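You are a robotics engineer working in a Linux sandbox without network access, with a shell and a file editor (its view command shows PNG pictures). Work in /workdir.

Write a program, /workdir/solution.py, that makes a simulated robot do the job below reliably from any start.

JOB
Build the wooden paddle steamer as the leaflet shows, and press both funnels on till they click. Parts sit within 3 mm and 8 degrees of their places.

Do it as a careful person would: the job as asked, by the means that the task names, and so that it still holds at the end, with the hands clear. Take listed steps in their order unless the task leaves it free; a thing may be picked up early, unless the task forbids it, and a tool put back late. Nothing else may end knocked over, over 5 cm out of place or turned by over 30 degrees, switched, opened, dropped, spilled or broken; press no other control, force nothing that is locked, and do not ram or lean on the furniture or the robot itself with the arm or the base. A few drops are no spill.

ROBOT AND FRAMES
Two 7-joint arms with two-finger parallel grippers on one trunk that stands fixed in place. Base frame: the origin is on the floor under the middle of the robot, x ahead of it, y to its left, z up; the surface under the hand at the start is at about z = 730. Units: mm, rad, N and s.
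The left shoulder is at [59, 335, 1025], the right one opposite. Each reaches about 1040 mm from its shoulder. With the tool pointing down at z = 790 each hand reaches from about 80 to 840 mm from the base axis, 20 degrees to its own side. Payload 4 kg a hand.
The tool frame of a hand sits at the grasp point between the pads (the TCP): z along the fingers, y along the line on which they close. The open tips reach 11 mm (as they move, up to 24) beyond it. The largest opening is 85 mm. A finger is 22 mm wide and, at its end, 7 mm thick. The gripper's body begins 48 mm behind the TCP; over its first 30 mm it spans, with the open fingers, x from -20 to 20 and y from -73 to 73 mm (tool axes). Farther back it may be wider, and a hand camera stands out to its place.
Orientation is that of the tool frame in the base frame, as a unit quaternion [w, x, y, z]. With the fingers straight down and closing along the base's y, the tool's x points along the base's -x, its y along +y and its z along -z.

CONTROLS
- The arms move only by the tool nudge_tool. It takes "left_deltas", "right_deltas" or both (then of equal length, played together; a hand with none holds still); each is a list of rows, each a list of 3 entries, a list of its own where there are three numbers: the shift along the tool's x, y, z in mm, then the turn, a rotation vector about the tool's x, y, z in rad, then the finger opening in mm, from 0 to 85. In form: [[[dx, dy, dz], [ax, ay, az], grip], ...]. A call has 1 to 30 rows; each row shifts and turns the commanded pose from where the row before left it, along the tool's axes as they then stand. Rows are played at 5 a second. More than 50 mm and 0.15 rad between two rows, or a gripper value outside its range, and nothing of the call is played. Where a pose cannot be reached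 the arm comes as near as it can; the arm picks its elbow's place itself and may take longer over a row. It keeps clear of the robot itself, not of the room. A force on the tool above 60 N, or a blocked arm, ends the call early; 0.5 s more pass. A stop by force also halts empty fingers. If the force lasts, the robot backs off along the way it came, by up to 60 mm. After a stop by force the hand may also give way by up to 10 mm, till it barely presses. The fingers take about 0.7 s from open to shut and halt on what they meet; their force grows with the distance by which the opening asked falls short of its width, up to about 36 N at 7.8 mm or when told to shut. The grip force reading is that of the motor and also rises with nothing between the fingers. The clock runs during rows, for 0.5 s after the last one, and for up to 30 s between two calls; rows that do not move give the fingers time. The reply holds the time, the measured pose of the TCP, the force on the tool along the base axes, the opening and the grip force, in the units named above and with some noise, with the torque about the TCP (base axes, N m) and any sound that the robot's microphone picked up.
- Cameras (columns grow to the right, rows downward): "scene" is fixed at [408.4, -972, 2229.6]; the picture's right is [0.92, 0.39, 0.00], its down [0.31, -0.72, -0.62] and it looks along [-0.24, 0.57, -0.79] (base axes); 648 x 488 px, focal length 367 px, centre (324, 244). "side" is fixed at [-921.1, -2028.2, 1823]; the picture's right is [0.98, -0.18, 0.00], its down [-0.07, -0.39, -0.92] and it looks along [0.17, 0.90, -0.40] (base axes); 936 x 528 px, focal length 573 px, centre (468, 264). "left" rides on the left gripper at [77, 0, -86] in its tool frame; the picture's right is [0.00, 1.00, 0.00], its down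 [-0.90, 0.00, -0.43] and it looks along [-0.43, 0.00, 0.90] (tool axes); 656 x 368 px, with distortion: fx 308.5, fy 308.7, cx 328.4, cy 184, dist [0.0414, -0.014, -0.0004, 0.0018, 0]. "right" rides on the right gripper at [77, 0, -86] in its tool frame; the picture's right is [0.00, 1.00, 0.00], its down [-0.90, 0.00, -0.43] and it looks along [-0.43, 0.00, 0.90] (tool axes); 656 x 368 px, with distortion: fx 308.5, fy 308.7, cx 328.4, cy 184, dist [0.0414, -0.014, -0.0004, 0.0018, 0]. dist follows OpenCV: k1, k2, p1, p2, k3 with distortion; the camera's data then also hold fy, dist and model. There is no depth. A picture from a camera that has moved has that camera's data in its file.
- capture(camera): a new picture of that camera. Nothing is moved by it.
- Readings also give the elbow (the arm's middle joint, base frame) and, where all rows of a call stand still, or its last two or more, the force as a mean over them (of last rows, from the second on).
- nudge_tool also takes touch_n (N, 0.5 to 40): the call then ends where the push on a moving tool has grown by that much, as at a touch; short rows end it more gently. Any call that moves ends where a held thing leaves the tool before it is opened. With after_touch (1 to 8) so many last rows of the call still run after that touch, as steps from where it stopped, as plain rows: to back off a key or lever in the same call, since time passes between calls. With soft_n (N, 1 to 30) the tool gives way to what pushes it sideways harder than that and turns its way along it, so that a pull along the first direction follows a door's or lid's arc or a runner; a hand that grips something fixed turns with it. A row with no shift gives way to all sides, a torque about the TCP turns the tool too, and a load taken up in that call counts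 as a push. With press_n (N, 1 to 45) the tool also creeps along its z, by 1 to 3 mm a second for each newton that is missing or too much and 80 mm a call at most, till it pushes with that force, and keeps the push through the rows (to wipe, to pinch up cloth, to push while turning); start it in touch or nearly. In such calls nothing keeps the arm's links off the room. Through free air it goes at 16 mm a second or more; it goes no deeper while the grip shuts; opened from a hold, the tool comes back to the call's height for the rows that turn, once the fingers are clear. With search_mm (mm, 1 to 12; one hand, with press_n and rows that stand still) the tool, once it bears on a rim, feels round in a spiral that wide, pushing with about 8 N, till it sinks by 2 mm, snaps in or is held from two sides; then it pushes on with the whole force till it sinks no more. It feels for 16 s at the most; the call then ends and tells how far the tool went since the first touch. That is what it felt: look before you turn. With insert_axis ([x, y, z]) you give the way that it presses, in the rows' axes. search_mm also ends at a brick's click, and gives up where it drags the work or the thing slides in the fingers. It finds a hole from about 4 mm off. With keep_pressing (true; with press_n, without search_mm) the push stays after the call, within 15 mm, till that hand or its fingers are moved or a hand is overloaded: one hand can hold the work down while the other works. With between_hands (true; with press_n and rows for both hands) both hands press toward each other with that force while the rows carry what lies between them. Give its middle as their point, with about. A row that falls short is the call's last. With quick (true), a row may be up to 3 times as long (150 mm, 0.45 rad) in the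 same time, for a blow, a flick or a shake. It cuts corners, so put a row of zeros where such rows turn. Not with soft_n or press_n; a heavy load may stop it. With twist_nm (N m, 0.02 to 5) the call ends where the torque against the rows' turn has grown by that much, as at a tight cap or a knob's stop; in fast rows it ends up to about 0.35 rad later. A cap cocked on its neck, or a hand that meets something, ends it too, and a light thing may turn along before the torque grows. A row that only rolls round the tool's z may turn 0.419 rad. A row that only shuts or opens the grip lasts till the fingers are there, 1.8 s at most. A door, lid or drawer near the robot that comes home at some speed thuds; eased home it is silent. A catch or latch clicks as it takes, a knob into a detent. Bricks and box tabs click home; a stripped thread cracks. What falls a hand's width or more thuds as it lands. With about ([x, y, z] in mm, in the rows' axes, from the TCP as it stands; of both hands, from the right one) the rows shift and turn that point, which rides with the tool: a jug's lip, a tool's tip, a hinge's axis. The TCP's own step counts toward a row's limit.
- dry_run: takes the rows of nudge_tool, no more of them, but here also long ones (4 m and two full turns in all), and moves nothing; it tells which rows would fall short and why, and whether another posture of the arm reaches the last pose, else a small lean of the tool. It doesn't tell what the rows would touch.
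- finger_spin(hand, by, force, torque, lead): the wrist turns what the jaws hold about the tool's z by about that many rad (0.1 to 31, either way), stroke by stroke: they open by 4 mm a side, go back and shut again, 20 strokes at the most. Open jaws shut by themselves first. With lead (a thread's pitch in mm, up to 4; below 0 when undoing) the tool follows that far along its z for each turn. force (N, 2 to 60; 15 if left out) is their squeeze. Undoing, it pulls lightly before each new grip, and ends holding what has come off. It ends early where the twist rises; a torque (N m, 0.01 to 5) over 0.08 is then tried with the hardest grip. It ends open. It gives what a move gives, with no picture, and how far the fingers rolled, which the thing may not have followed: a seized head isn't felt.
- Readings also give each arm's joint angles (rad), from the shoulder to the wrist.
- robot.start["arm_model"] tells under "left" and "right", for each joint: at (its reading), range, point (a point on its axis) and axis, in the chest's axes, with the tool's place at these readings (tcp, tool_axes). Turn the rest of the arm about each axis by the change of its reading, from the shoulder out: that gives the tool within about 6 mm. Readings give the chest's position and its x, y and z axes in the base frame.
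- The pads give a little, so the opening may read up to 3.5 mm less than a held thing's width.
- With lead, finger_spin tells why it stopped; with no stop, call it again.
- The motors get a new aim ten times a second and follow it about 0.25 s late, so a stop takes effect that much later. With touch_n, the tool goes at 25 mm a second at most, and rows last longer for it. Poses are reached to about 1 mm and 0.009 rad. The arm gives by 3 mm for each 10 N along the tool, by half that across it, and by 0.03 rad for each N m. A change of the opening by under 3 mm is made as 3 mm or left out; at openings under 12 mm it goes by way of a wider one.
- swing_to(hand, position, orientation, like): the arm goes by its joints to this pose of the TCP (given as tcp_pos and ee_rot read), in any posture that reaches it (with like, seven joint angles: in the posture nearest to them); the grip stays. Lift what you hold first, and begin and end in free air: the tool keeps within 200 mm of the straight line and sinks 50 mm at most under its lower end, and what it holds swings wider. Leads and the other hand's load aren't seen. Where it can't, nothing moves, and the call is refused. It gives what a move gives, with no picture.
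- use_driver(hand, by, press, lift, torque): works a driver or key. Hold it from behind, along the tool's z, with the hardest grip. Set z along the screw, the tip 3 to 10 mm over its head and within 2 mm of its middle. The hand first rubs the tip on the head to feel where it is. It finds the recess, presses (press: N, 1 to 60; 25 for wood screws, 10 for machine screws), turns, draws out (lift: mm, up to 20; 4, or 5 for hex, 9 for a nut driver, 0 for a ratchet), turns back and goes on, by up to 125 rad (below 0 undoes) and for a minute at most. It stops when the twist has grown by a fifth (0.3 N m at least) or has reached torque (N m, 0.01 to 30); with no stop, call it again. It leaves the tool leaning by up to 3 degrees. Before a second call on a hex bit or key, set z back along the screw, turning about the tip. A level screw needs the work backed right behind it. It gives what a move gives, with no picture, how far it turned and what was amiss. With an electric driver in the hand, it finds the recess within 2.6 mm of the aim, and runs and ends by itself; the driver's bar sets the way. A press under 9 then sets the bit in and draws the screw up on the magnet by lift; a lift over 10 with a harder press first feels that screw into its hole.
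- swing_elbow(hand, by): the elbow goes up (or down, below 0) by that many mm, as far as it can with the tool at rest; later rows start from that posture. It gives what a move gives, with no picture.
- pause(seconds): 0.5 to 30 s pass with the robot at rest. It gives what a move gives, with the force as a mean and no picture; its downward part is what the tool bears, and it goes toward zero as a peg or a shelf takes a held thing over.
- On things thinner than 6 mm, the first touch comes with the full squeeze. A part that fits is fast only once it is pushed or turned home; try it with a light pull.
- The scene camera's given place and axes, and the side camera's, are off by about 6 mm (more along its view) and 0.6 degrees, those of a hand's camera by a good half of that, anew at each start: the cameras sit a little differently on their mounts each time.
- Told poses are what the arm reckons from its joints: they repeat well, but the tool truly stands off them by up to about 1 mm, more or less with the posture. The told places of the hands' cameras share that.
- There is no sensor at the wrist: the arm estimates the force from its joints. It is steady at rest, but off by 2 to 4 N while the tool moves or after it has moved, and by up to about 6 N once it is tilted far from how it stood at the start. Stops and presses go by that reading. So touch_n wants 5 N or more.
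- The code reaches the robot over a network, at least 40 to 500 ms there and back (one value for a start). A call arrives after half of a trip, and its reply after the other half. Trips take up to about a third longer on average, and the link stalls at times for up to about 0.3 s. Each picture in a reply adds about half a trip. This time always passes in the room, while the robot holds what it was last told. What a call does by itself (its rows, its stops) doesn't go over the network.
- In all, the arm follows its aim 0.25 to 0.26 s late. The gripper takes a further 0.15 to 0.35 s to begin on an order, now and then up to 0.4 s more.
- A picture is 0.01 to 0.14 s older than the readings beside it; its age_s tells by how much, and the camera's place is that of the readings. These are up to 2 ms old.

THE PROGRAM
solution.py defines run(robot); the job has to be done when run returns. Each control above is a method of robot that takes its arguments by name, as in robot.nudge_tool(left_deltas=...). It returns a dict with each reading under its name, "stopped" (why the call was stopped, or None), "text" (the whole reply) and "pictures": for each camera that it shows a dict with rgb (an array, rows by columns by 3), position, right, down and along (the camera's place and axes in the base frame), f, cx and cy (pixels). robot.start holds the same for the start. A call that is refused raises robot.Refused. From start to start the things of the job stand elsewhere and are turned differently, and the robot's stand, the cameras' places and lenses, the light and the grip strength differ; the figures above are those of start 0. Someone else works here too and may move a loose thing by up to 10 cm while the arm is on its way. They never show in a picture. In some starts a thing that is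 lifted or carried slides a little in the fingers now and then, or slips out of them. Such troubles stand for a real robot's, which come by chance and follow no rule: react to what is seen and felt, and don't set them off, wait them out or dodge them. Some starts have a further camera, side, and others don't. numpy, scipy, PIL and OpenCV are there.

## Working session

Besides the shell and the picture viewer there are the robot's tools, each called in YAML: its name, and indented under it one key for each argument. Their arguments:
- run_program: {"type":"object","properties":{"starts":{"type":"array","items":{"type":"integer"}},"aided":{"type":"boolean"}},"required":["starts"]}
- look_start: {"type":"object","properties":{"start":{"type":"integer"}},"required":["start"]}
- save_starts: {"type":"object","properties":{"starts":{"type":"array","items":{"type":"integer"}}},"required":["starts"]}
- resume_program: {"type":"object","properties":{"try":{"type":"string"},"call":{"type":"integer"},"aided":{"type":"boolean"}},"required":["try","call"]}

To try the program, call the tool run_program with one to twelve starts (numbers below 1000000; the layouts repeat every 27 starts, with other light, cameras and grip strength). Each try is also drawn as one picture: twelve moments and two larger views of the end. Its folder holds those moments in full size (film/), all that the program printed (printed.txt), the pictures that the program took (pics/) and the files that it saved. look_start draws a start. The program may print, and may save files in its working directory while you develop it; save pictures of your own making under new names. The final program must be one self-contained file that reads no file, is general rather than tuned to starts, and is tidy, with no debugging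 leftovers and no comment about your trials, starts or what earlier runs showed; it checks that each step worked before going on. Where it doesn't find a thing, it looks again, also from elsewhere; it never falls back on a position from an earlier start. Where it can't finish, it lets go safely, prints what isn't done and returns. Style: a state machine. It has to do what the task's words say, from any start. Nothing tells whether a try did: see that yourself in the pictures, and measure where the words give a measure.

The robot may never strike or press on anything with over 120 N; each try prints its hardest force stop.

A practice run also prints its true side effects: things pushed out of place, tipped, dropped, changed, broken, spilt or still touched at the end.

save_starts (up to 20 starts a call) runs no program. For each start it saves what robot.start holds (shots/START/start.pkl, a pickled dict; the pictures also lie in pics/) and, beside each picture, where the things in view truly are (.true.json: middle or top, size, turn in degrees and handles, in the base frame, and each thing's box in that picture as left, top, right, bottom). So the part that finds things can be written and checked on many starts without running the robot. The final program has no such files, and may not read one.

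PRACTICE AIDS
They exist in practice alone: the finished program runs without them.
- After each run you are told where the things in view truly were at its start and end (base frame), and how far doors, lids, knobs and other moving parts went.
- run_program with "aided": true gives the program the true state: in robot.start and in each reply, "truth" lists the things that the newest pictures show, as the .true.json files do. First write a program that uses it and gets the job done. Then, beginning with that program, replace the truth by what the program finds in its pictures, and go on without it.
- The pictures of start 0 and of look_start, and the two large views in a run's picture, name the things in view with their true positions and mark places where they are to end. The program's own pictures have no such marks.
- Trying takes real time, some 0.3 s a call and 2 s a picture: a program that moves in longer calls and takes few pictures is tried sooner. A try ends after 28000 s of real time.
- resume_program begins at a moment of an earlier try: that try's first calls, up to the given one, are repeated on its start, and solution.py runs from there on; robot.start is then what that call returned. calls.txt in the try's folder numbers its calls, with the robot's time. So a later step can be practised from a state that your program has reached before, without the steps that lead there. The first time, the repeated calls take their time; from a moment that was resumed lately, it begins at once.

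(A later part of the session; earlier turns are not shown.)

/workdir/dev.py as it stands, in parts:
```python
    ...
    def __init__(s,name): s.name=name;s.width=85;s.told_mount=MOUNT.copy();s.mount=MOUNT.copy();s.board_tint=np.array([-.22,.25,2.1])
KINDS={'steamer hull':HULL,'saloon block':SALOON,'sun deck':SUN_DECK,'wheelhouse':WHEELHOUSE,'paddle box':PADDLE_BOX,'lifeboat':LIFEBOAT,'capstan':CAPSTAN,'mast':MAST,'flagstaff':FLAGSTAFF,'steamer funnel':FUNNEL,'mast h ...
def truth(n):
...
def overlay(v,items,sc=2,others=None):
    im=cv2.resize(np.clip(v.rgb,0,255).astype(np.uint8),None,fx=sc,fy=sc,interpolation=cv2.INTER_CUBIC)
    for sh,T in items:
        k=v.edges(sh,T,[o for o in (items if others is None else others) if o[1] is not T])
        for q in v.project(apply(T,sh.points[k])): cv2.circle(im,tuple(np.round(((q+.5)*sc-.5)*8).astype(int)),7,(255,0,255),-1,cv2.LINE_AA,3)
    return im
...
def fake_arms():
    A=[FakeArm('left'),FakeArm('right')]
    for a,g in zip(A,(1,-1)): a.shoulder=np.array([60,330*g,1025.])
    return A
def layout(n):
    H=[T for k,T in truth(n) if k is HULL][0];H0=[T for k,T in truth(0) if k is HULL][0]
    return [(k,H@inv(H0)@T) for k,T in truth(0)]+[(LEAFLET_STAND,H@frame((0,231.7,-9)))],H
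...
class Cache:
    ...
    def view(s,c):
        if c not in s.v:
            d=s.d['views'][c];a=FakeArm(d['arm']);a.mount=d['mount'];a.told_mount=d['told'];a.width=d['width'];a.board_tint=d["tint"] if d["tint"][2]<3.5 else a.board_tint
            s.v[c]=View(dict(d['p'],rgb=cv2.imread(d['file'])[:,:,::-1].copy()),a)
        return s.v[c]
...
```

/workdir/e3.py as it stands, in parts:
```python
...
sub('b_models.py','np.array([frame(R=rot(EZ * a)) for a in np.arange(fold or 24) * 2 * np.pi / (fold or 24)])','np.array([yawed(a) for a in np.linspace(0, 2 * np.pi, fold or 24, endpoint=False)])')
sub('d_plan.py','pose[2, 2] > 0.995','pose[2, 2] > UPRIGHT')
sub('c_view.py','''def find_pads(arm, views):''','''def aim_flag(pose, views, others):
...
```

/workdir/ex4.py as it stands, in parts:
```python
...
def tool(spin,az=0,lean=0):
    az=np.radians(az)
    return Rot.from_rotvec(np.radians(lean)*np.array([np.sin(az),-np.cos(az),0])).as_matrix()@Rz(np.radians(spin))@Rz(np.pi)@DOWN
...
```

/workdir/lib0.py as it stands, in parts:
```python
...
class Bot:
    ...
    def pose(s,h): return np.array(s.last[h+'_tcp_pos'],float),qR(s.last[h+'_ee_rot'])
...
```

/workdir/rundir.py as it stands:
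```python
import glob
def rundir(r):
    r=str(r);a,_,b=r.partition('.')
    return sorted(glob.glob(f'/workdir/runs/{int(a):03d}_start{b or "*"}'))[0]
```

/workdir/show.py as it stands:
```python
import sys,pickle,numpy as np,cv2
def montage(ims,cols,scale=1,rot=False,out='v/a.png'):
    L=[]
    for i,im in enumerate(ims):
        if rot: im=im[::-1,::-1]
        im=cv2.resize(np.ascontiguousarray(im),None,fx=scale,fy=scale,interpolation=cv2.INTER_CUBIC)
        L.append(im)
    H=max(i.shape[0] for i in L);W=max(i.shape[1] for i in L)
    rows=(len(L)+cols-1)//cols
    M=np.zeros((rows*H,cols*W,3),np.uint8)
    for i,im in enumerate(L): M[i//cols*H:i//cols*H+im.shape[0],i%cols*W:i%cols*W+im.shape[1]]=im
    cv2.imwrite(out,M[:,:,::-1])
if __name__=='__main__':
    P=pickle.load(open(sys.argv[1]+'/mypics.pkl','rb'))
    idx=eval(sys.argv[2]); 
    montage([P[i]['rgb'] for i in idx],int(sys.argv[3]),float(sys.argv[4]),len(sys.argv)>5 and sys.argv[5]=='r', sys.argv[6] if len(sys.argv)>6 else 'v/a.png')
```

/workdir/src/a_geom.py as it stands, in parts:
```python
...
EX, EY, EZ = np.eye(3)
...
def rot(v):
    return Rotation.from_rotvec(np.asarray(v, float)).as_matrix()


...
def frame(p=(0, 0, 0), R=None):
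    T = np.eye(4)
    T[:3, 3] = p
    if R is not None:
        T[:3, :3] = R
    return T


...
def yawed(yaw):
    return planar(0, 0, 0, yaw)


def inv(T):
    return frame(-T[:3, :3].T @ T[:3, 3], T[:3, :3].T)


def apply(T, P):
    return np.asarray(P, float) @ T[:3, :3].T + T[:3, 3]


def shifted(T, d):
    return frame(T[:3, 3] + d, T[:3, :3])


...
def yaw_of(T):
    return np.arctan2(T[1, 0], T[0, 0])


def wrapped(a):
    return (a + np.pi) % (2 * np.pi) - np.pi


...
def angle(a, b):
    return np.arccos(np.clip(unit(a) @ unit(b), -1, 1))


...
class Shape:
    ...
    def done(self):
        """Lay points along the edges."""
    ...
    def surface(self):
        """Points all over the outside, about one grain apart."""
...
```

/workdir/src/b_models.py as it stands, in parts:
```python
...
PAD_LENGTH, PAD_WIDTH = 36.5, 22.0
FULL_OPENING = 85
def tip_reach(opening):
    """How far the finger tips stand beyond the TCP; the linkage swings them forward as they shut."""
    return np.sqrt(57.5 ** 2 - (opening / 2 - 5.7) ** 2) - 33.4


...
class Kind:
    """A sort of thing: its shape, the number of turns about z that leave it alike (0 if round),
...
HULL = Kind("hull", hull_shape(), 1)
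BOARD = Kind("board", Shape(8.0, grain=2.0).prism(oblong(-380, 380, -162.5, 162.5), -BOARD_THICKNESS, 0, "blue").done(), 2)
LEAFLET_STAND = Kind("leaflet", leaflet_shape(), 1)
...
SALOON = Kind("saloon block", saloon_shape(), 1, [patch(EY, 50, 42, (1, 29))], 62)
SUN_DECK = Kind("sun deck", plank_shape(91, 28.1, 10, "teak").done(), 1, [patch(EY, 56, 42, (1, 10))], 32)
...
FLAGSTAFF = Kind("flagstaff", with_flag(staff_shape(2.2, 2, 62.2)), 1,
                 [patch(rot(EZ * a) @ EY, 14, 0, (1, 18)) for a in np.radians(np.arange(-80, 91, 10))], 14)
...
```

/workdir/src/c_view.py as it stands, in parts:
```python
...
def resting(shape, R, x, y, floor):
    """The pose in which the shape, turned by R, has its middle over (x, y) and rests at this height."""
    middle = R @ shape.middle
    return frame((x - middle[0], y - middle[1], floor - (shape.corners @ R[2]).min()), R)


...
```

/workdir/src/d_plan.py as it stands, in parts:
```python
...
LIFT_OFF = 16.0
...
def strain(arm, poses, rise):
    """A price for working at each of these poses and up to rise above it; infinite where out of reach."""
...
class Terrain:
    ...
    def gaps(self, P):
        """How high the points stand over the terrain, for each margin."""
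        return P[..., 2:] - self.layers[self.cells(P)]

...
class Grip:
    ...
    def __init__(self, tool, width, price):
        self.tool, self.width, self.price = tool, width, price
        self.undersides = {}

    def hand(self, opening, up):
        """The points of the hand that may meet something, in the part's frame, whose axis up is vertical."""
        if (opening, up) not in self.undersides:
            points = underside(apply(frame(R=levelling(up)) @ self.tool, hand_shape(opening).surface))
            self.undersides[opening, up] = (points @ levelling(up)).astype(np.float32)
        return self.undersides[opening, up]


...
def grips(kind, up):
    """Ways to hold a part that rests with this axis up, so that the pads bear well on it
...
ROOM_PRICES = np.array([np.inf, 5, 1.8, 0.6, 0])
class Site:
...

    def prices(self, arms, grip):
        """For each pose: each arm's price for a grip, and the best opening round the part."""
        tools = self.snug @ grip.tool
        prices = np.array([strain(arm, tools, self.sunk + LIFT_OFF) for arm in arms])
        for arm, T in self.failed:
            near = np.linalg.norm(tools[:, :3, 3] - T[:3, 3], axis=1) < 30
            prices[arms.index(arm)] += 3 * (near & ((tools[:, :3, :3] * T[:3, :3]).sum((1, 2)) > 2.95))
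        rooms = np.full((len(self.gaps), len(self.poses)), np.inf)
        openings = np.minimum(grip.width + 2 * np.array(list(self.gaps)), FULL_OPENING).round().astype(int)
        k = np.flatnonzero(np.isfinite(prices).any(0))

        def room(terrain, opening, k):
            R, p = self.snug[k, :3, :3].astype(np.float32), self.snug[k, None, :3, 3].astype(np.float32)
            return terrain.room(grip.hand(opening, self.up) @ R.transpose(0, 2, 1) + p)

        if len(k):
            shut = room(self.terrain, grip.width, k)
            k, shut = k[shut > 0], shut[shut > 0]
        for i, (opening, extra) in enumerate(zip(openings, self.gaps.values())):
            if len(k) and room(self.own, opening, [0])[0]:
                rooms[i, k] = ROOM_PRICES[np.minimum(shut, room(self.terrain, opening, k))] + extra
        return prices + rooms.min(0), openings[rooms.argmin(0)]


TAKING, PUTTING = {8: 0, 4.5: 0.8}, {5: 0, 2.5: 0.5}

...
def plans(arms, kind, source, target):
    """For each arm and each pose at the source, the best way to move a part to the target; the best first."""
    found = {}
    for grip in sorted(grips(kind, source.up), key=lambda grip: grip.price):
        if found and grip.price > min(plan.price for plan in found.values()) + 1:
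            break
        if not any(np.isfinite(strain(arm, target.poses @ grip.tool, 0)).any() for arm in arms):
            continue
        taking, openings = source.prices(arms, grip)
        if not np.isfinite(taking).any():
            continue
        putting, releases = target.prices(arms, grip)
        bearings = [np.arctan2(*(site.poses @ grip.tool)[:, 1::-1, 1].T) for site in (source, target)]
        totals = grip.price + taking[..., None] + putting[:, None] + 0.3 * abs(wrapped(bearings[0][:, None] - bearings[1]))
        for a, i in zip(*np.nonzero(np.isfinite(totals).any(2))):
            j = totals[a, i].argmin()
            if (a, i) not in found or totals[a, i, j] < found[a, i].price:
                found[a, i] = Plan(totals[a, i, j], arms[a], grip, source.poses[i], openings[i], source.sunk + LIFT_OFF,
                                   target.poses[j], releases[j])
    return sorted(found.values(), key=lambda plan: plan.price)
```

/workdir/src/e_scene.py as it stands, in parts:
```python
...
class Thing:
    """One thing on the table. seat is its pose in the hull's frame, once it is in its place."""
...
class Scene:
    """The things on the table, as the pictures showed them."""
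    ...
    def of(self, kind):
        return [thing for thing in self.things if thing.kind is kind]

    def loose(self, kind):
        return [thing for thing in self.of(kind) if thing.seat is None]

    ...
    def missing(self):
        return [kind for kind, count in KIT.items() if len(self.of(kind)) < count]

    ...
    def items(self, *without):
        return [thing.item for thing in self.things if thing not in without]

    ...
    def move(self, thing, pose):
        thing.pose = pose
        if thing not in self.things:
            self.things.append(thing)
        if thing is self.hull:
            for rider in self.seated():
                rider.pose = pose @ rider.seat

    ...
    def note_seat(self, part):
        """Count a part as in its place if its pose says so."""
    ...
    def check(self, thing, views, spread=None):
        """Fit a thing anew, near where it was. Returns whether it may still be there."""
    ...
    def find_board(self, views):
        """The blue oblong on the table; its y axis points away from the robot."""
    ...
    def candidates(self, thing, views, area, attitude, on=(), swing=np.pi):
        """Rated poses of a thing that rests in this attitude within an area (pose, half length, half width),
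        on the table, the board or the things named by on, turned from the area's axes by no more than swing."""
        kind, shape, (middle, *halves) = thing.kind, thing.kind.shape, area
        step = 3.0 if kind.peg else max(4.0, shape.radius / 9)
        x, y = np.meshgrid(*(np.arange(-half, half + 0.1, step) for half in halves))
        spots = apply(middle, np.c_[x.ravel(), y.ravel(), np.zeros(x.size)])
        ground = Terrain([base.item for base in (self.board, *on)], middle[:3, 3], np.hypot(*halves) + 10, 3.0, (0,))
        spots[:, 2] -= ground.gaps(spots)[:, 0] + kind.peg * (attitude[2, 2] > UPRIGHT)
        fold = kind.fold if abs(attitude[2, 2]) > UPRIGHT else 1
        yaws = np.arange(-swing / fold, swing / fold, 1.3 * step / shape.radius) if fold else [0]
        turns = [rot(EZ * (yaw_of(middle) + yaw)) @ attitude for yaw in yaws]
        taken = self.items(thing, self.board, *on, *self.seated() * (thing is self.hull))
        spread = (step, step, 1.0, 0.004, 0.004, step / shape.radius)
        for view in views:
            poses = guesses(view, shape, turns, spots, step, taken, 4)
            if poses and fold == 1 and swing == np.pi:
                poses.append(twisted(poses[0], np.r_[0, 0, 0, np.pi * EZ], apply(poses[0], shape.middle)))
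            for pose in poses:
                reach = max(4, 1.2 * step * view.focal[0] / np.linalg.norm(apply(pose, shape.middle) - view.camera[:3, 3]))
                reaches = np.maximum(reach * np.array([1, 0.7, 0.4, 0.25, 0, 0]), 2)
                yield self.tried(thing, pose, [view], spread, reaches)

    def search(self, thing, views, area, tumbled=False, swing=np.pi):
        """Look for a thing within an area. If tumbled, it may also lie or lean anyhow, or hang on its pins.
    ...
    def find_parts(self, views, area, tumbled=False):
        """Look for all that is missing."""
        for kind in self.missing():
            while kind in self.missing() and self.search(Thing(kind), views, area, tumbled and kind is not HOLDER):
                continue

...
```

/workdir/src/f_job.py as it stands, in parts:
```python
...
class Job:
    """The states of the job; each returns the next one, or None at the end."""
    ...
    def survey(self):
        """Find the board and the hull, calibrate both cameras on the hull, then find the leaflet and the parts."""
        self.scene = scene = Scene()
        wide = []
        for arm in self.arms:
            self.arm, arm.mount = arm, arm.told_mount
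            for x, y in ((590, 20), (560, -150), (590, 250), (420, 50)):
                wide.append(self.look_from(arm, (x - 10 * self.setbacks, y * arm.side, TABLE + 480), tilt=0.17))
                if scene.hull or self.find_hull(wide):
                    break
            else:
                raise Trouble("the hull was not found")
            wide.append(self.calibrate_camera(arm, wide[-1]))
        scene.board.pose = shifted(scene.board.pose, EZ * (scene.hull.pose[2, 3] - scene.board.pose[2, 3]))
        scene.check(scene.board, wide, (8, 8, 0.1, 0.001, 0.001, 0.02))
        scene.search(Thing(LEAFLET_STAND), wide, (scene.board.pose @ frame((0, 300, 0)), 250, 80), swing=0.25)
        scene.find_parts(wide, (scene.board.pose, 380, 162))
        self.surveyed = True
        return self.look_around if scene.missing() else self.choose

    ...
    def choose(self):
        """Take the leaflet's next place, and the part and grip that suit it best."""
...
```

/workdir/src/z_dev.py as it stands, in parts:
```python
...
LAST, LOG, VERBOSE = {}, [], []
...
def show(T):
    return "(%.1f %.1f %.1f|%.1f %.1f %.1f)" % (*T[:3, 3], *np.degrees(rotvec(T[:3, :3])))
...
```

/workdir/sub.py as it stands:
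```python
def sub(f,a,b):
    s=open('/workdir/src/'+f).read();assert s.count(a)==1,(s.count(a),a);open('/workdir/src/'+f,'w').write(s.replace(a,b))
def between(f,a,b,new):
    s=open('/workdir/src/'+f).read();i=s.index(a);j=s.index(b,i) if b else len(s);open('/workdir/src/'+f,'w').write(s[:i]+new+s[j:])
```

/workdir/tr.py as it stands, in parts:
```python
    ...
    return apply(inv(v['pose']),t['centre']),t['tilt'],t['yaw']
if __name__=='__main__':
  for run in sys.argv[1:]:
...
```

```bash
cd /workdir && cat > t13.py <<'E'
from dev import *
import re
VERBOSE.clear()
def survey(run):
    C=Cache(run);cs=sorted(C.d['views'])
    first=min(c for c in C.d['fits'] if any(f[0]=='saloon block' for f in C.d['fits'][c]))
    cs=[c for c in cs if c<=first];assert len(cs)==8,cs
    wide=[C.view(cs[i]) for i in (0,1,4,5)]
    sc=Scene();sc.find_board(wide[:1]);h=Thing(HULL);assert sc.search(h,wide[:1],(sc.board.pose,260,160));sc.hull=h
    sc.check(h,[C.view(c) for c in cs],(4,4,3,.002,.002,.03))
    sc.board.pose=shifted(sc.board.pose,EZ*(h.pose[2,3]-sc.board.pose[2,3]));sc.check(sc.board,wide,(8,8,.1,.001,.001,.02))
    sc.search(Thing(LEAFLET_STAND),wide,(sc.board.pose@frame((0,230,0)),250,80),swing=.25)
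    sc.find_parts(wide,(sc.board.pose,380,162))
    return sc,wide
if __name__=='__main__':
  for run in sys.argv[1:]:
    t=time.process_time();LOG.clear();sc,wide=survey(run);n=int(run.split('.')[1]);L,H=layout(n);L=truth(n)+[l for l in L if l[0] is LEAFLET_STAND]
    out=[]
    S=[l for l in LOG if 'search' in l]
    for th in sc.things:
        c=[T for k,T in L if k is th.kind]
        if not c: out.append(th.kind.name+' ?');continue
        T=min(c,key=lambda T:np.linalg.norm(T[:3,3]-th.pose[:3,3]));d=inv(T)@th.pose;f=th.kind.fold
        y=np.degrees(wrapped(yaw_of(d)*f)/f) if f else 0
        if np.hypot(*d[:2,3])>3.5 or abs(y)>4: out.append('%s %s'%(th.kind.name,show(d)))
    print(run,'cpu %.0f'%(time.process_time()-t),'missing',[k.name for k in sc.missing()],out)
    print('   ',' | '.join(re.sub(r'.*search (\w+).*?\[ *(\S+).*',r'\1 \2',l) for l in S), '| leaflet at',[show(inv(sc.board.pose)@t.pose) for t in sc.of(LEAFLET_STAND)])
E
(python t13.py 14.1 14.2 14.3 14.4 14.5 14.6 15.7 > o1.txt 2>&1 &) ; python t13.py 15.8 15.9 15.10 15.11 15.12 15.13 15.14 > o2.txt 2>&1; sleep 5; cat o1.txt o2.txt
```

```text
14.1 cpu 38 missing [] ['leaflet (-20.8 11.1 -0.7|0.0 0.0 0.0)']
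    hull 0.7 | leaflet 0.66 | saloon 0.8 | wheelhouse 0.84 | funnel 0.72 | funnel 0.69 | paddle 0.7 | paddle 0.67 | capstan 0.71 | lifeboat 0.62 | sun 0.63 | mast 0.72 | mast 0.57 | flagstaff 0.55 | leaflet at ['(-20.5 187.3 -8.3|0.0 0.0 -0.1)']
14.2 cpu 35 missing [] ['board ?', 'leaflet (11.5 6.8 -0.1|0.0 -0.0 -0.2)']
    hull 0.67 | leaflet 0.65 | saloon 0.9 | wheelhouse 0.76 | funnel 0.69 | funnel 0.61 | paddle 0.65 | paddle 0.58 | capstan 0.68 | lifeboat 0.64 | sun 0.44 | mast 0.74 | mast 0.45 | flagstaff 0.43 | leaflet at ['(11.3 182.8 -8.7|-0.0 0.1 -0.0)']
14.3 cpu 35 missing [] ['leaflet (5.1 4.4 0.2|-0.0 -0.0 0.2)', 'flagstaff (0.4 0.4 -2.3|0.0 0.1 4.2)']
    hull 0.59 | leaflet 0.64 | saloon 0.78 | wheelhouse 0.75 | funnel 0.67 | funnel 0.51 | paddle 0.6 | paddle 0.49 | capstan 0.72 | lifeboat 0.61 | sun 0.63 | mast 0.71 | mast 0.61 | flagstaff 0.5 | leaflet at ['(6.6 180.8 -7.7|0.0 0.0 -0.1)']
Traceback (most recent call last):
  File "/workdir/t13.py", line 17, in <module>
    t=time.process_time();LOG.clear();sc,wide=survey(run);n=int(run.split('.')[1]);L,H=layout(n);L=truth(n)+[l for l in L if l[0] is LEAFLET_STAND]
                                              ~~~~~~^^^^^
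  File "/workdir/t13.py", line 7, in survey
    cs=[c for c in cs if c<=first];assert len(cs)==8,cs
                                          ^^^^^^^^^^
AssertionError: [7, 10, 13, 16, 19, 24, 27, 30, 33]
15.8 cpu 40 missing [] ['leaflet (-13.2 9.0 0.3|-0.0 -0.0 1.0)']
    hull 0.56 | leaflet 0.71 | saloon 0.86 | wheelhouse 0.76 | funnel 0.6 | funnel 0.36 | paddle 0.55 | paddle 0.39 | capstan 0.73 | lifeboat 0.65 | sun 0.74 | mast 0.63 | mast 0.62 | flagstaff 0.58 | leaflet at ['(-12.2 184.2 -9.0|-0.0 -0.0 0.7)']
15.9 cpu 40 missing [] ['leaflet (1.8 7.1 0.7|-0.0 0.0 4.0)', 'saloon block (0.5 -3.6 0.6|0.0 -0.1 0.4)', 'funnel (-3.3 -1.3 0.1|0.0 0.0 0.7)', 'flagstaff (-1.3 3.8 -2.7|0.0 0.0 10.3)']
    hull 0.63 | leaflet 0.31 | saloon 0.68 | wheelhouse 0.68 | funnel 0.5 | funnel 0.44 | paddle 0.45 | paddle 0.4 | capstan 0.64 | lifeboat 0.51 | sun 0.63 | mast 0.65 | mast 0.56 | flagstaff 0.37 | leaflet at ['(3.6 186.3 -9.7|-0.1 0.1 3.6)']
15.10 cpu 35 missing [] ['leaflet (4.4 9.7 0.7|-0.0 0.0 4.2)']
    hull 0.7 | leaflet 0.27 | saloon 0.77 | wheelhouse 0.81 | funnel 0.64 | funnel 0.56 | paddle 0.58 | paddle 0.53 | capstan 0.7 | lifeboat 0.55 | sun 0.59 | mast 0.53 | mast 0.68 | flagstaff 0.48 | leaflet at ['(8.4 187.4 -12.1|-0.1 0.1 4.0)']
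15.11 cpu 39 missing [] ['leaflet (37.0 7.1 -0.6|-0.0 -0.0 -0.7)']
    hull 0.59 | leaflet 0.67 | saloon 0.87 | wheelhouse 0.74 | funnel 0.74 | funnel 0.51 | paddle 0.64 | paddle 0.48 | capstan 0.73 | lifeboat 0.64 | sun 0.66 | mast 0.6 | mast 0.66 | flagstaff 0.57 | leaflet at ['(36.1 182.9 -9.0|-0.0 -0.0 -0.7)']
15.12 cpu 38 missing [] ['leaflet (7.8 8.2 0.4|-0.0 0.0 0.9)']
    hull 0.48 | leaflet 0.65 | saloon 0.89 | wheelhouse 0.67 | funnel 0.73 | funnel 0.7 | paddle 0.67 | paddle 0.64 | capstan 0.45 | lifeboat 0.54 | sun 0.54 | mast 0.62 | mast 0.55 | flagstaff 0.46 | leaflet at ['(8.3 183.8 -8.2|-0.0 0.0 0.8)']
15.13 cpu 41 missing [] ['leaflet (5.2 7.7 0.8|-0.0 0.1 4.0)']
    hull 0.66 | leaflet 0.33 | saloon 0.87 | wheelhouse 0.76 | funnel 0.61 | funnel 0.59 | paddle 0.57 | paddle 0.45 | capstan 0.73 | lifeboat 0.65 | sun 0.64 | mast 0.68 | mast 0.59 | flagstaff 0.46 | leaflet at ['(5.9 184.6 -7.2|-0.0 0.1 3.7)']
15.14 cpu 36 missing [] ['leaflet (29.6 6.4 -0.2|0.0 0.0 0.6)']
    hull 0.72 | leaflet 0.67 | saloon 0.91 | wheelhouse 0.87 | funnel 0.74 | funnel 0.72 | paddle 0.69 | paddle 0.63 | capstan 0.7 | lifeboat 0.7 | sun 0.63 | mast 0.79 | mast 0.65 | flagstaff 0.59 | leaflet at ['(30.6 182.5 -7.9|0.0 -0.0 0.3)']
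```

```bash
cd /workdir && cat > t14.py <<'E'
from t13 import *
ims=[]
for run in ('15.9','15.13','15.14'):
    Scene.find_parts=lambda *a:None
    sc,wide=survey(run)
    for v in (wide[0],wide[1]): ims.append(overlay(v,[t.item for t in sc.of(LEAFLET_STAND)],1))
montage(ims,2,1.2)
E
python t14.py
```

```text
(no output)
```

View /workdir/v/a.png

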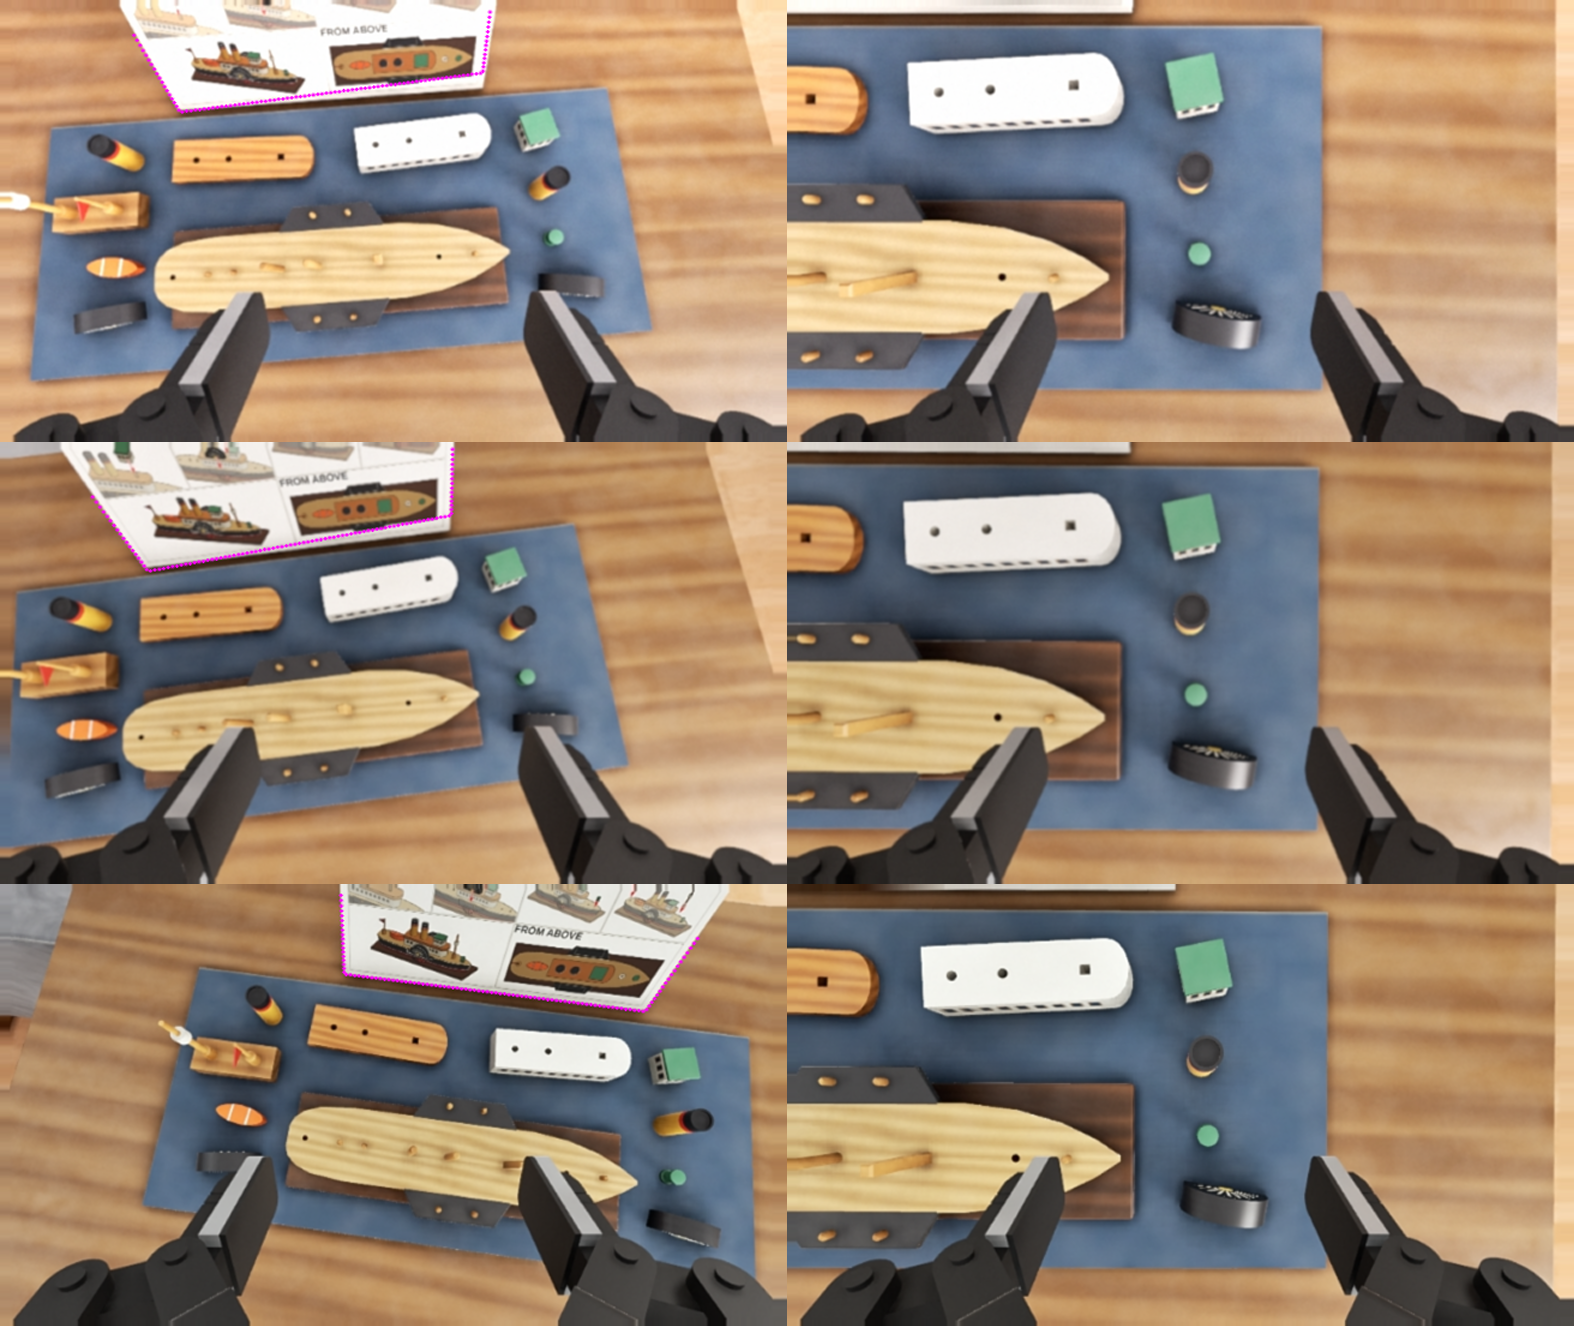

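```bash
cd /workdir && cat > e5.py <<'E'
from sub import *
sub('e_scene.py','step = 3.0 if kind.peg else max(4.0, shape.radius / 9)','step = 3.0 if kind.peg else np.clip(shape.radius / 9, 4, 16)')
sub('e_scene.py','yaws = np.arange(-swing / fold, swing / fold, 1.3 * step / shape.radius) if fold else [0]',
'''count = 2 * int(np.ceil(swing * shape.radius / (1.3 * step * max(fold, 1))))
        yaws = np.linspace(-swing / fold, swing / fold, count, endpoint=False) if fold else [0]''')
sub('f_job.py','frame((0, 300, 0)), 250, 80)','frame((0, 230, 0)), 250, 80)')
E
python e5.py; cat > t14.py <<'E'
from t13 import *
Scene.find_parts=lambda *a:None
for run in ('15.9','15.10','15.13','15.14','14.5','14.6','15.7'):
    LOG.clear();t=time.time()
    sc,wide=survey(run)
    print([l for l in LOG if 'search' in l],[show(inv(sc.board.pose)@t.pose) for t in sc.of(LEAFLET_STAND)],time.time()-t)
E
python t14.py
```

```text
['[0 0s] search hull [0.63 0.31 0.12 0.06]', '[0 0s] search leaflet [0.62 0.48 0.28 0.21]'] ['(-1.5 177.2 -12.2|0.0 0.0 -0.2)'] 6.955429315567017
['[0 0s] search hull [0.7  0.36 0.34 0.18]', '[0 0s] search leaflet [0.56 0.43 0.26 0.19]'] ['(2.9 179.3 -13.4|-0.0 0.0 -0.1)'] 4.84735631942749
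['[0 0s] search hull [0.66 0.35 0.33 0.28]', '[0 0s] search leaflet [0.68 0.34 0.21 0.15]'] ['(-0.1 176.1 -9.2|0.0 -0.1 0.1)'] 2.626893997192383
['[0 0s] search hull [0.72 0.35 0.22 0.09]', '[0 0s] search leaflet [0.67 0.24 0.17 0.14]'] ['(30.6 182.5 -7.9|0.0 -0.0 0.3)'] 2.4706366062164307
['[0 0s] search hull [0.68 0.33 0.28 0.23]', '[0 0s] search leaflet [0.68 0.23 0.2  0.17]'] ['(-0.2 176.5 -8.5|-0.0 -0.2 -0.1)'] 2.6947875022888184
['[0 0s] search hull [0.65 0.29 0.25 0.1 ]', '[0 0s] search leaflet [0.46 0.43 0.2  0.17]'] ['(-86.1 183.5 -14.7|-0.1 0.3 -0.1)'] 3.1182360649108887
['[0 0s] search hull [0.63 0.28 0.27 0.21]', '[0 0s] search leaflet [0.67 0.25 0.22 0.17]'] ['(23.6 184.6 -8.0|-0.0 -0.0 0.2)'] 2.552781343460083
```

```bash
cd /workdir && cat > t14.py <<'E'
from t13 import *
ims=[]
Scene.find_parts=lambda *a:None
for run in ('14.6',):
    sc,wide=survey(run)
    for v in (wide[0],wide[2]): ims.append(overlay(v,[t.item for t in sc.of(LEAFLET_STAND)],1))
montage(ims,2,1.2)
E
python t14.py
```

```text
(no output)
```

View /workdir/v/a.png

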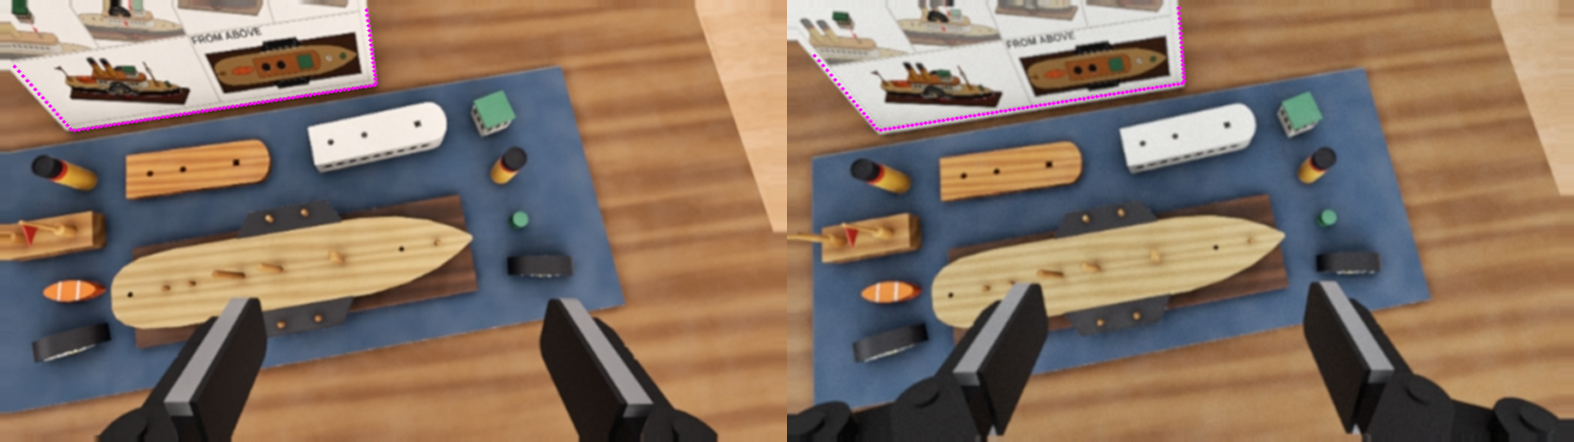

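```bash
cd /workdir && cat > t15.py <<'E'
from dev import *
import dev
VERBOSE.clear()
def mkjob(n):
    job=Job.__new__(Job);A=fake_arms()[::-1]
    for a,s in zip(A,(-1,1)): a.side=s
    job.arms=A;job.arm=A[0];job.failed=[];job.setbacks=0;job.feasible=lambda:True
    sc=job.scene=Scene();L,H=layout(n)
    for k,T in L:
        t=Thing(k)
        if k is HULL: sc.hull=t
        if k is BOARD:
            sc.board=t
            if T[0,1]<0: T=T@yawed(np.pi)
        sc.move(t,T)
    return job
def place(job):
    p=job.part;p.pose=job.plan.goal;p.clicked=True
    if job.seat is not None: job.scene.note_seat(p)
if __name__=='__main__':
  for n in eval(sys.argv[1]):
    job=mkjob(n);out=[];t=time.time()
    for i in range(14):
        try: s=job.choose()
        except Trouble as e: out.append(str(e));break
        if s==job.inspect: break
        out.append('%s%s %.1f%s'%(job.part.kind.name[:3],job.arm.name[0].upper(),job.plan.price,'' if job.seat is not None else '*'));place(job)
    print(n,'%.0fs'%(time.time()-t),' '.join(out),flush=True)
E
(python t15.py "range(0,27,2)" > o1.txt 2>&1 &) ; python t15.py "range(1,27,2)" > o2.txt 2>&1; sleep 15; cat o1.txt o2.txt
```

```text
0 26s salR 0.4 sunR 3.9 funR 0.4 funL 1.1 wheR 1.1 padR 4.4 padR 3.9 capR 1.9 lifL 5.5 masL 2.3 flaL 2.6
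2 10s salL 1.8 sunL 1.2 funL 0.4 funR 0.5 wheR 1.8 padL 3.9 padL 3.9 capR 1.9 lifL 5.5 masL 2.0 flaL 2.1
4 10s salL 4.1 sunL 1.4 funL 0.4 funR 0.4 wheR 1.5 padR 6.3 padL 4.5 capR 1.9 lifL 5.5 masL 2.0 flaL 2.1
6 8s salL 1.8 sunL 1.2 funL 0.4 funR 0.5 wheR 1.8 padL 3.9 padL 3.9 capR 1.9 lifL 5.5 masL 2.0 flaL 2.1
8 9s salR 0.4 sunL 1.9 funL 0.5 funR 0.4 wheR 1.1 padR 4.5 padR 3.9 capR 1.9 lifL 5.5 masL 2.0 flaL 2.1
10 8s salL 2.1 sunL 1.2 funL 0.4 funR 0.5 wheR 1.8 padL 4.4 padL 4.3 capR 1.9 lifL 5.5 masL 2.0 flaL 2.1
12 8s salR 0.5 sunL 1.7 funL 0.5 funR 0.4 wheR 1.1 padR 5.5 padR 4.2 capR 1.9 lifL 5.5 masL 2.0 flaL 2.1
14 9s salR 0.4 sunR 2.4 funR 0.4 funL 0.9 wheR 1.1 padR 3.9 padR 4.1 capR 1.9 lifL 5.5 masL 2.3 flaL 2.1
16 10s salL 2.0 sunL 1.2 funL 0.4 funR 0.5 wheR 1.8 padL 4.2 padL 4.1 capR 1.9 lifL 5.5 masL 2.0 flaL 2.1
18 10s salL 2.3 sunL 1.2 funL 0.4 funR 0.5 wheR 1.8 padL 4.5 padL 3.9 capR 1.9 lifL 5.5 masL 2.0 flaL 2.1
20 11s salL 4.7 sunL 1.6 funL 0.5 funR 0.5 wheR 1.8 padR 7.0 padL 5.0 capR 1.9 lifL 5.5 masL 2.0 flaL 2.1
22 10s salR 0.5 sunR 4.5 funR 0.4 funL 0.8 wheR 1.1 padR 5.2 padR 4.2 capR 1.9 lifL 5.5 masL 2.3 flaL 2.1
24 12s salR 2.5 sunL 1.8 funL 0.5 funR 0.4 wheR 1.5 padR 6.2 padL 4.5 capR 1.9 lifL 5.5 masL 2.0 flaL 2.1
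26 9s salR 0.4 sunR 3.2 funR 0.4 funL 0.6 wheR 1.1 padR 3.9 padR 3.9 capR 1.9 lifL 5.5 masL 2.1 flaL 2.1
1 26s salR 0.5 sunL 3.6 funL 0.5 funR 0.4 wheR 1.1 padR 5.6 padR 4.5 capR 1.9 lifL 5.5 masL 2.0 flaL 2.1
3 9s salR 0.8 sunR 5.5 funR 0.4 funL 0.7 wheR 1.1 padR 6.2 padL 4.5 capR 1.9 lifL 5.5 masL 2.1 flaL 2.1
5 9s salR 0.4 sunR 3.3 funR 0.4 funL 1.1 wheR 1.1 padR 3.9 padR 4.0 capR 1.9 lifL 5.4 masL 2.3 flaL 2.4
7 9s salR 1.0 sunR 6.3 funR 0.4 funL 0.8 wheR 1.2 padR 6.2 padL 4.6 capR 1.9 lifL 5.4 masL 2.3 flaL 2.1
9 10s salL 3.0 sunL 1.3 funL 0.4 funR 0.5 wheR 1.5 padL 5.1 padL 4.1 capR 1.9 lifL 5.5 masL 2.0 flaL 2.1
11 9s salL 1.8 sunL 1.2 funL 0.4 funR 0.5 wheR 1.8 padL 3.9 padL 4.0 capR 1.9 lifL 5.5 masL 2.0 flaL 2.1
13 9s salL 1.5 sunL 1.2 funL 0.4 funR 0.5 wheR 1.5 padL 3.9 padL 4.0 capR 1.9 lifL 5.5 masL 2.0 flaL 2.1
15 9s salL 1.9 sunL 1.2 funL 0.4 funR 0.4 wheR 1.5 padL 4.1 padL 4.0 capR 1.9 lifL 5.5 masL 2.0 flaL 2.1
17 10s salL 2.1 sunL 1.2 funL 0.4 funR 0.5 wheR 1.7 padL 4.3 padL 3.9 capR 1.9 lifL 5.5 masL 2.0 flaL 2.1
19 9s salR 0.4 sunR 3.7 funR 0.4 funL 1.1 wheR 1.1 padR 4.3 padR 3.9 capR 1.9 lifL 5.5 masL 2.3 flaL 2.6
21 11s salR 1.7 sunL 1.5 funL 0.5 funR 0.4 wheR 1.5 padR 6.2 padL 4.5 capR 1.9 lifL 5.5 masL 2.0 flaL 2.1
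23 10s salL 2.9 sunL 1.3 funL 0.4 funR 0.5 wheR 1.8 padL 5.1 padL 4.1 capR 1.9 lifL 5.5 masL 2.0 flaL 2.1
25 10s salR 0.5 sunR 4.4 funR 0.4 funL 0.7 wheR 1.1 padR 5.1 padL 4.7 capR 1.9 lifL 5.5 masL 2.0 flaL 2.1
```

```bash
cd /workdir && cat > t16.py <<'E'
from t15 import *
rng=np.random.default_rng(int(sys.argv[1]))
for n in eval(sys.argv[2]):
    job=mkjob(n);sc=job.scene;done=set()
    for i in range(14):
        s=job.choose()
        if s==job.inspect: break
        part,plan=job.part,job.plan;k=part.kind
        if k not in done and k not in (SALOON,SUN_DECK):
            done.add(k)
            for R in k.attitudes:
                if R[2,2]>.99 or (k is FLAGSTAFF and abs(R[2,1])<.9): continue
                others=np.vstack([apply(T,sh.surface[::10]) for sh,T in sc.items(part,sc.board)]);kd=KDTree(others[:,:2])
                while 1:
                    a=rng.uniform(0,.6);p=(1-a)*plan.start[:3,3]+a*plan.goal[:3,3]+rng.normal(0,35,3)
                    q=apply(inv(sc.board.pose),p);z=739 if abs(q[0])<380 and abs(q[1])<162 else 730
                    T=resting(k.shape,rot(EZ*rng.uniform(0,7))@R,p[0],p[1],z)
                    gap=kd.query(apply(T,k.shape.surface[::5])[:,:2])[0].min()
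                    if gap>6: break
                twins=[t for t in sc.loose(k) if t is not part]
                for t in twins: t.kind=Kind('x',k.shape,k.fold)
                part.pose=T;out=[];t0=time.time();job.setbacks=0
                for j in range(4):
                    try: job.choose()
                    except Trouble as e: out.append(str(e));break
                    if job.part is not part: out.append('other first');break
                    pl=job.plan;out.append('%s %.1f %s'%(job.arm.name[0],pl.price,[round(np.degrees(angle(-EZ,(X@pl.grip.tool)[:3,2]))) for X in (pl.start,pl.goal)]))
                    part.pose=pl.goal
                    if job.seat is not None:
                        sc.note_seat(part)
                        if part.seat is not None: break
                print(n,k.name,R[2].round(1),'at',T[:2,3].round(),'gap %.0f'%gap,'%.0fs'%(time.time()-t0),out,flush=True)
                part.seat=None
                for t in twins: t.kind=k
        job.part,job.plan,job.seat=part,plan,1;place(job)
E
sed -i 's/if job.part is not part: out.append(.other first.);break/if job.part is not part:\n                        place(job);continue/' t16.py
(timeout 550 python t16.py 1 "[0,2,4]" > o1.txt 2>&1 &) ; timeout 550 python t16.py 2 "[7,9,12]" > o2.txt 2>&1; sleep 15; cat o1.txt o2.txt
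```

```text
0 funnel [1. 0. 0.] at [ 720. -334.] gap 21 1s ['r 1.6 [8, 82]']
0 funnel [-0.  0. -1.] at [ 700. -376.] gap 10 57s ['no funnel can be taken']
0 wheelhouse [1.  0.  0.1] at [ 735. -288.] gap 37 1s ['r 2.1 [16, 70]']
0 wheelhouse [-0.  0. -1.] at [ 762. -393.] gap 68 8s ['no wheelhouse can be taken']
0 paddle box [-0.  1.  0.] at [ 517. -302.] gap 25 126s ['no paddle box can be taken']
0 paddle box [-0.1  0.  -1. ] at [ 647. -331.] gap 13 177s ['r 4.2 [25, 66]', 'no paddle box can be taken']
0 capstan [1. 0. 0.] at [ 563. -376.] gap 76 2s ['r 4.2 [16, 74]']
0 capstan [-0.  0. -1.] at [ 592. -326.] gap 18 21s ['no capstan can be taken']
0 mast [1. 0. 0.] at [672. 226.] gap 7 2s ['l 12.4 [8, 81]']
0 flagstaff [ 0.3 -1.   0. ] at [832. 149.] gap 50 26s ['no flagstaff can be taken']
0 flagstaff [0.3 1.  0. ] at [690. 185.] gap 31 30s ['no flagstaff can be taken']
2 funnel [1. 0. 0.] at [759. 288.] gap 51 0s ['l 1.7 [16, 74]']
2 funnel [-0.  0. -1.] at [788. 257.] gap 17 54s ['no funnel can be taken']
2 wheelhouse [1.  0.  0.1] at [ 729. -149.] gap 50 0s ['r 1.5 [8, 94]']
2 wheelhouse [-0.  0. -1.] at [742. -69.] gap 25 8s ['no wheelhouse can be taken']
7 funnel [1. 0. 0.] at [ 753. -155.] gap 21 1s ['r 1.7 [0, 90]']
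7 funnel [-0.  0. -1.] at [ 722. -151.] gap 29 39s ['no funnel can be taken']
7 wheelhouse [1.  0.  0.1] at [ 743. -208.] gap 30 1s ['r 2.3 [16, 70]']
7 wheelhouse [-0.  0. -1.] at [ 766. -165.] gap 63 7s ['no wheelhouse can be taken']
7 paddle box [-0.  1.  0.] at [ 577. -272.] gap 8 132s ['no paddle box can be taken']
7 paddle box [-0.1  0.  -1. ] at [ 519. -379.] gap 85 188s ['r 2.6 [25, 66]', 'no paddle box can be taken']
7 capstan [1. 0. 0.] at [ 611. -268.] gap 16 10s ['r 5.7 [16, 16]', 'r 4.0 [16, 74]']
7 capstan [-0.  0. -1.] at [ 599. -249.] gap 7 19s ['no capstan can be taken']
7 mast [1. 0. 0.] at [695. 192.] gap 14 1s ['l 7.6 [16, 73]']
7 flagstaff [ 0.3 -1.   0. ] at [693. 187.] gap 7 29s ['no flagstaff can be taken']
7 flagstaff [0.3 1.  0. ] at [752. 125.] gap 22 24s ['no flagstaff can be taken']
9 funnel [1. 0. 0.] at [768. 223.] gap 43 1s ['l 1.7 [16, 74]']
9 funnel [-0.  0. -1.] at [733. 320.] gap 15 44s ['no funnel can be taken']
9 wheelhouse [1.  0.  0.1] at [ 768. -170.] gap 50 0s ['r 2.1 [16, 70]']
9 wheelhouse [-0.  0. -1.] at [ 776. -161.] gap 62 8s ['no wheelhouse can be taken']
```

```bash
cd /workdir && cat > e6.py <<'E'
from sub import *
between('d_plan.py','    def prices(self, arms, grip):','TAKING, PUTTING','''    def strains(self, arms, grip):
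        """Each arm's price for a grip at each pose, as far as reach and the finger tips go."""
        tools = self.snug @ grip.tool
        clear = (self.terrain.gaps(grip.tips @ tools[:, :3].transpose(0, 2, 1))[..., 0] > 1).all(1)
        if not clear.any():
            return np.full((len(arms), len(tools)), np.inf)
        prices = np.where(clear, [strain(arm, tools, self.sunk + LIFT_OFF) for arm in arms], np.inf)
        for arm, T in self.failed:
            near = np.linalg.norm(tools[:, :3, 3] - T[:3, 3], axis=1) < 30
            prices[arms.index(arm)] += 3 * (near & ((tools[:, :3, :3] * T[:3, :3]).sum((1, 2)) > 2.95))
        return prices

    def prices(self, grip, strains):
        """The same with a price for the room that the whole hand has, and the best opening at each pose."""
        rooms = np.full((len(self.gaps), len(self.poses)), np.inf)
        openings = np.minimum(grip.width + 2 * np.array(list(self.gaps)), FULL_OPENING).round().astype(int)

        def room(terrain, opening, k):
            R, p = self.snug[k, :3, :3].astype(np.float32), self.snug[k, None, :3, 3].astype(np.float32)
            return terrain.room(grip.hand(opening, self.up) @ R.transpose(0, 2, 1) + p)

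        k = np.flatnonzero(np.isfinite(strains).any(0))
        shut = room(self.terrain, grip.width, k)
        k, shut = k[shut > 0], shut[shut > 0]
        for i, (opening, extra) in enumerate(zip(openings, self.gaps.values())):
            if len(k) and room(self.own, opening, [0])[0]:
                rooms[i, k] = ROOM_PRICES[np.minimum(shut, room(self.terrain, opening, k))] + extra
        return strains + rooms.min(0), openings[rooms.argmin(0)]


''')
between('d_plan.py','    for grip in sorted(grips(kind, source.up)','        bearings = ','''    for grip in sorted((grip for up in {source.up, target.up} for grip in grips(kind, up)), key=lambda grip: grip.price):
        bound = min((plan.price + 1 for plan in found.values()), default=np.inf)
        if grip.price > bound:
            break
        taking, putting = source.strains(arms, grip), target.strains(arms, grip)
        if grip.price + (taking.min(1) + putting.min(1)).min() >= bound:
            continue
        taking, openings = source.prices(grip, taking)
        if grip.price + (taking.min(1) + putting.min(1)).min() >= bound:
            continue
        putting, releases = target.prices(grip, putting)
''')
sub('d_plan.py','''        self.undersides = {}
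''','''        corners = product((-PAD_WIDTH / 2, PAD_WIDTH / 2), (-width / 2 - 4, width / 2 + 4), [tip_reach(width)], [1])
        self.tips, self.undersides = np.array(list(corners)) @ tool.T, {}
''')
E
python e6.py; (timeout 500 python t16.py 1 "[0,2,4]" > o1.txt 2>&1 &) ; timeout 500 python t16.py 2 "[7,9,12]" > o2.txt 2>&1; sleep 5; cat o1.txt o2.txt
```

```text
0 funnel [1. 0. 0.] at [ 720. -334.] gap 21 1s ['r 2.5 [16, 74]']
0 funnel [-0.  0. -1.] at [ 700. -376.] gap 10 10s ['r 3.3 [74, 16]', 'r 2.0 [16, 74]']
0 wheelhouse [1.  0.  0.1] at [ 735. -288.] gap 37 1s ['r 2.5 [16, 70]']
0 wheelhouse [-0.  0. -1.] at [ 762. -393.] gap 68 10s ['no wheelhouse can be taken']
0 paddle box [-0.  1.  0.] at [ 517. -302.] gap 25 97s ['no paddle box can be taken']
0 paddle box [-0.1  0.  -1. ] at [ 647. -331.] gap 13 83s ['no paddle box can be taken']
0 capstan [1. 0. 0.] at [ 563. -376.] gap 76 1s ['r 4.2 [16, 74]']
0 capstan [-0.  0. -1.] at [ 592. -326.] gap 18 11s ['r 4.7 [66, 24]', 'r 4.1 [16, 74]']
0 mast [1. 0. 0.] at [672. 226.] gap 7 2s ['l 12.4 [8, 81]']
0 flagstaff [ 0.3 -1.   0. ] at [832. 149.] gap 50 52s ['no flagstaff can be taken']
0 flagstaff [0.3 1.  0. ] at [690. 185.] gap 31 49s ['no flagstaff can be taken']
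2 funnel [1. 0. 0.] at [759. 288.] gap 51 0s ['l 5.0 [40, 50]']
2 funnel [-0.  0. -1.] at [788. 257.] gap 17 8s ['l 2.8 [82, 8]', 'l 2.3 [16, 74]']
2 wheelhouse [1.  0.  0.1] at [ 729. -149.] gap 50 0s ['r 2.7 [0, 86]']
2 wheelhouse [-0.  0. -1.] at [742. -69.] gap 25 9s ['no wheelhouse can be taken']
2 paddle box [-0.  1.  0.] at [ 587. -225.] gap 42 81s ['no paddle box can be taken']
7 funnel [1. 0. 0.] at [ 753. -155.] gap 21 1s ['r 3.2 [16, 74]']
7 funnel [-0.  0. -1.] at [ 722. -151.] gap 29 10s ['r 3.3 [82, 8]', 'r 1.9 [16, 74]']
7 wheelhouse [1.  0.  0.1] at [ 743. -208.] gap 30 0s ['r 2.7 [16, 70]']
7 wheelhouse [-0.  0. -1.] at [ 766. -165.] gap 63 9s ['no wheelhouse can be taken']
7 paddle box [-0.  1.  0.] at [ 577. -272.] gap 8 89s ['no paddle box can be taken']
7 paddle box [-0.1  0.  -1. ] at [ 519. -379.] gap 85 94s ['no paddle box can be taken']
7 capstan [1. 0. 0.] at [ 611. -268.] gap 16 10s ['r 5.5 [16, 16]', 'r 4.0 [16, 74]']
7 capstan [-0.  0. -1.] at [ 599. -249.] gap 7 9s ['r 4.8 [66, 24]', 'r 4.0 [16, 74]']
7 mast [1. 0. 0.] at [695. 192.] gap 14 19s ['no mast can be taken']
9 funnel [1. 0. 0.] at [702. 223.] gap 22 0s ['l 4.4 [16, 74]']
9 funnel [-0.  0. -1.] at [754. 346.] gap 38 8s ['l 3.3 [74, 16]', 'l 2.6 [16, 74]']
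9 wheelhouse [1.  0.  0.1] at [ 746. -228.] gap 58 1s ['r 2.8 [16, 70]']
9 wheelhouse [-0.  0. -1.] at [ 784. -122.] gap 49 10s ['no wheelhouse can be taken']
9 paddle box [-0.  1.  0.] at [ 641. -284.] gap 20 97s ['no paddle box can be taken']
9 paddle box [-0.1  0.  -1. ] at [ 574. -255.] gap 47 94s ['no paddle box can be taken']
9 capstan [1. 0. 0.] at [ 634. -191.] gap 37 1s ['r 4.4 [16, 74]']
9 capstan [-0.  0. -1.] at [ 554. -180.] gap 19 9s ['l 5.1 [66, 24]', 'r 4.0 [16, 74]']
9 mast [1. 0. 0.] at [607. 437.] gap 12 0s ['l 12.4 [8, 81]']
```

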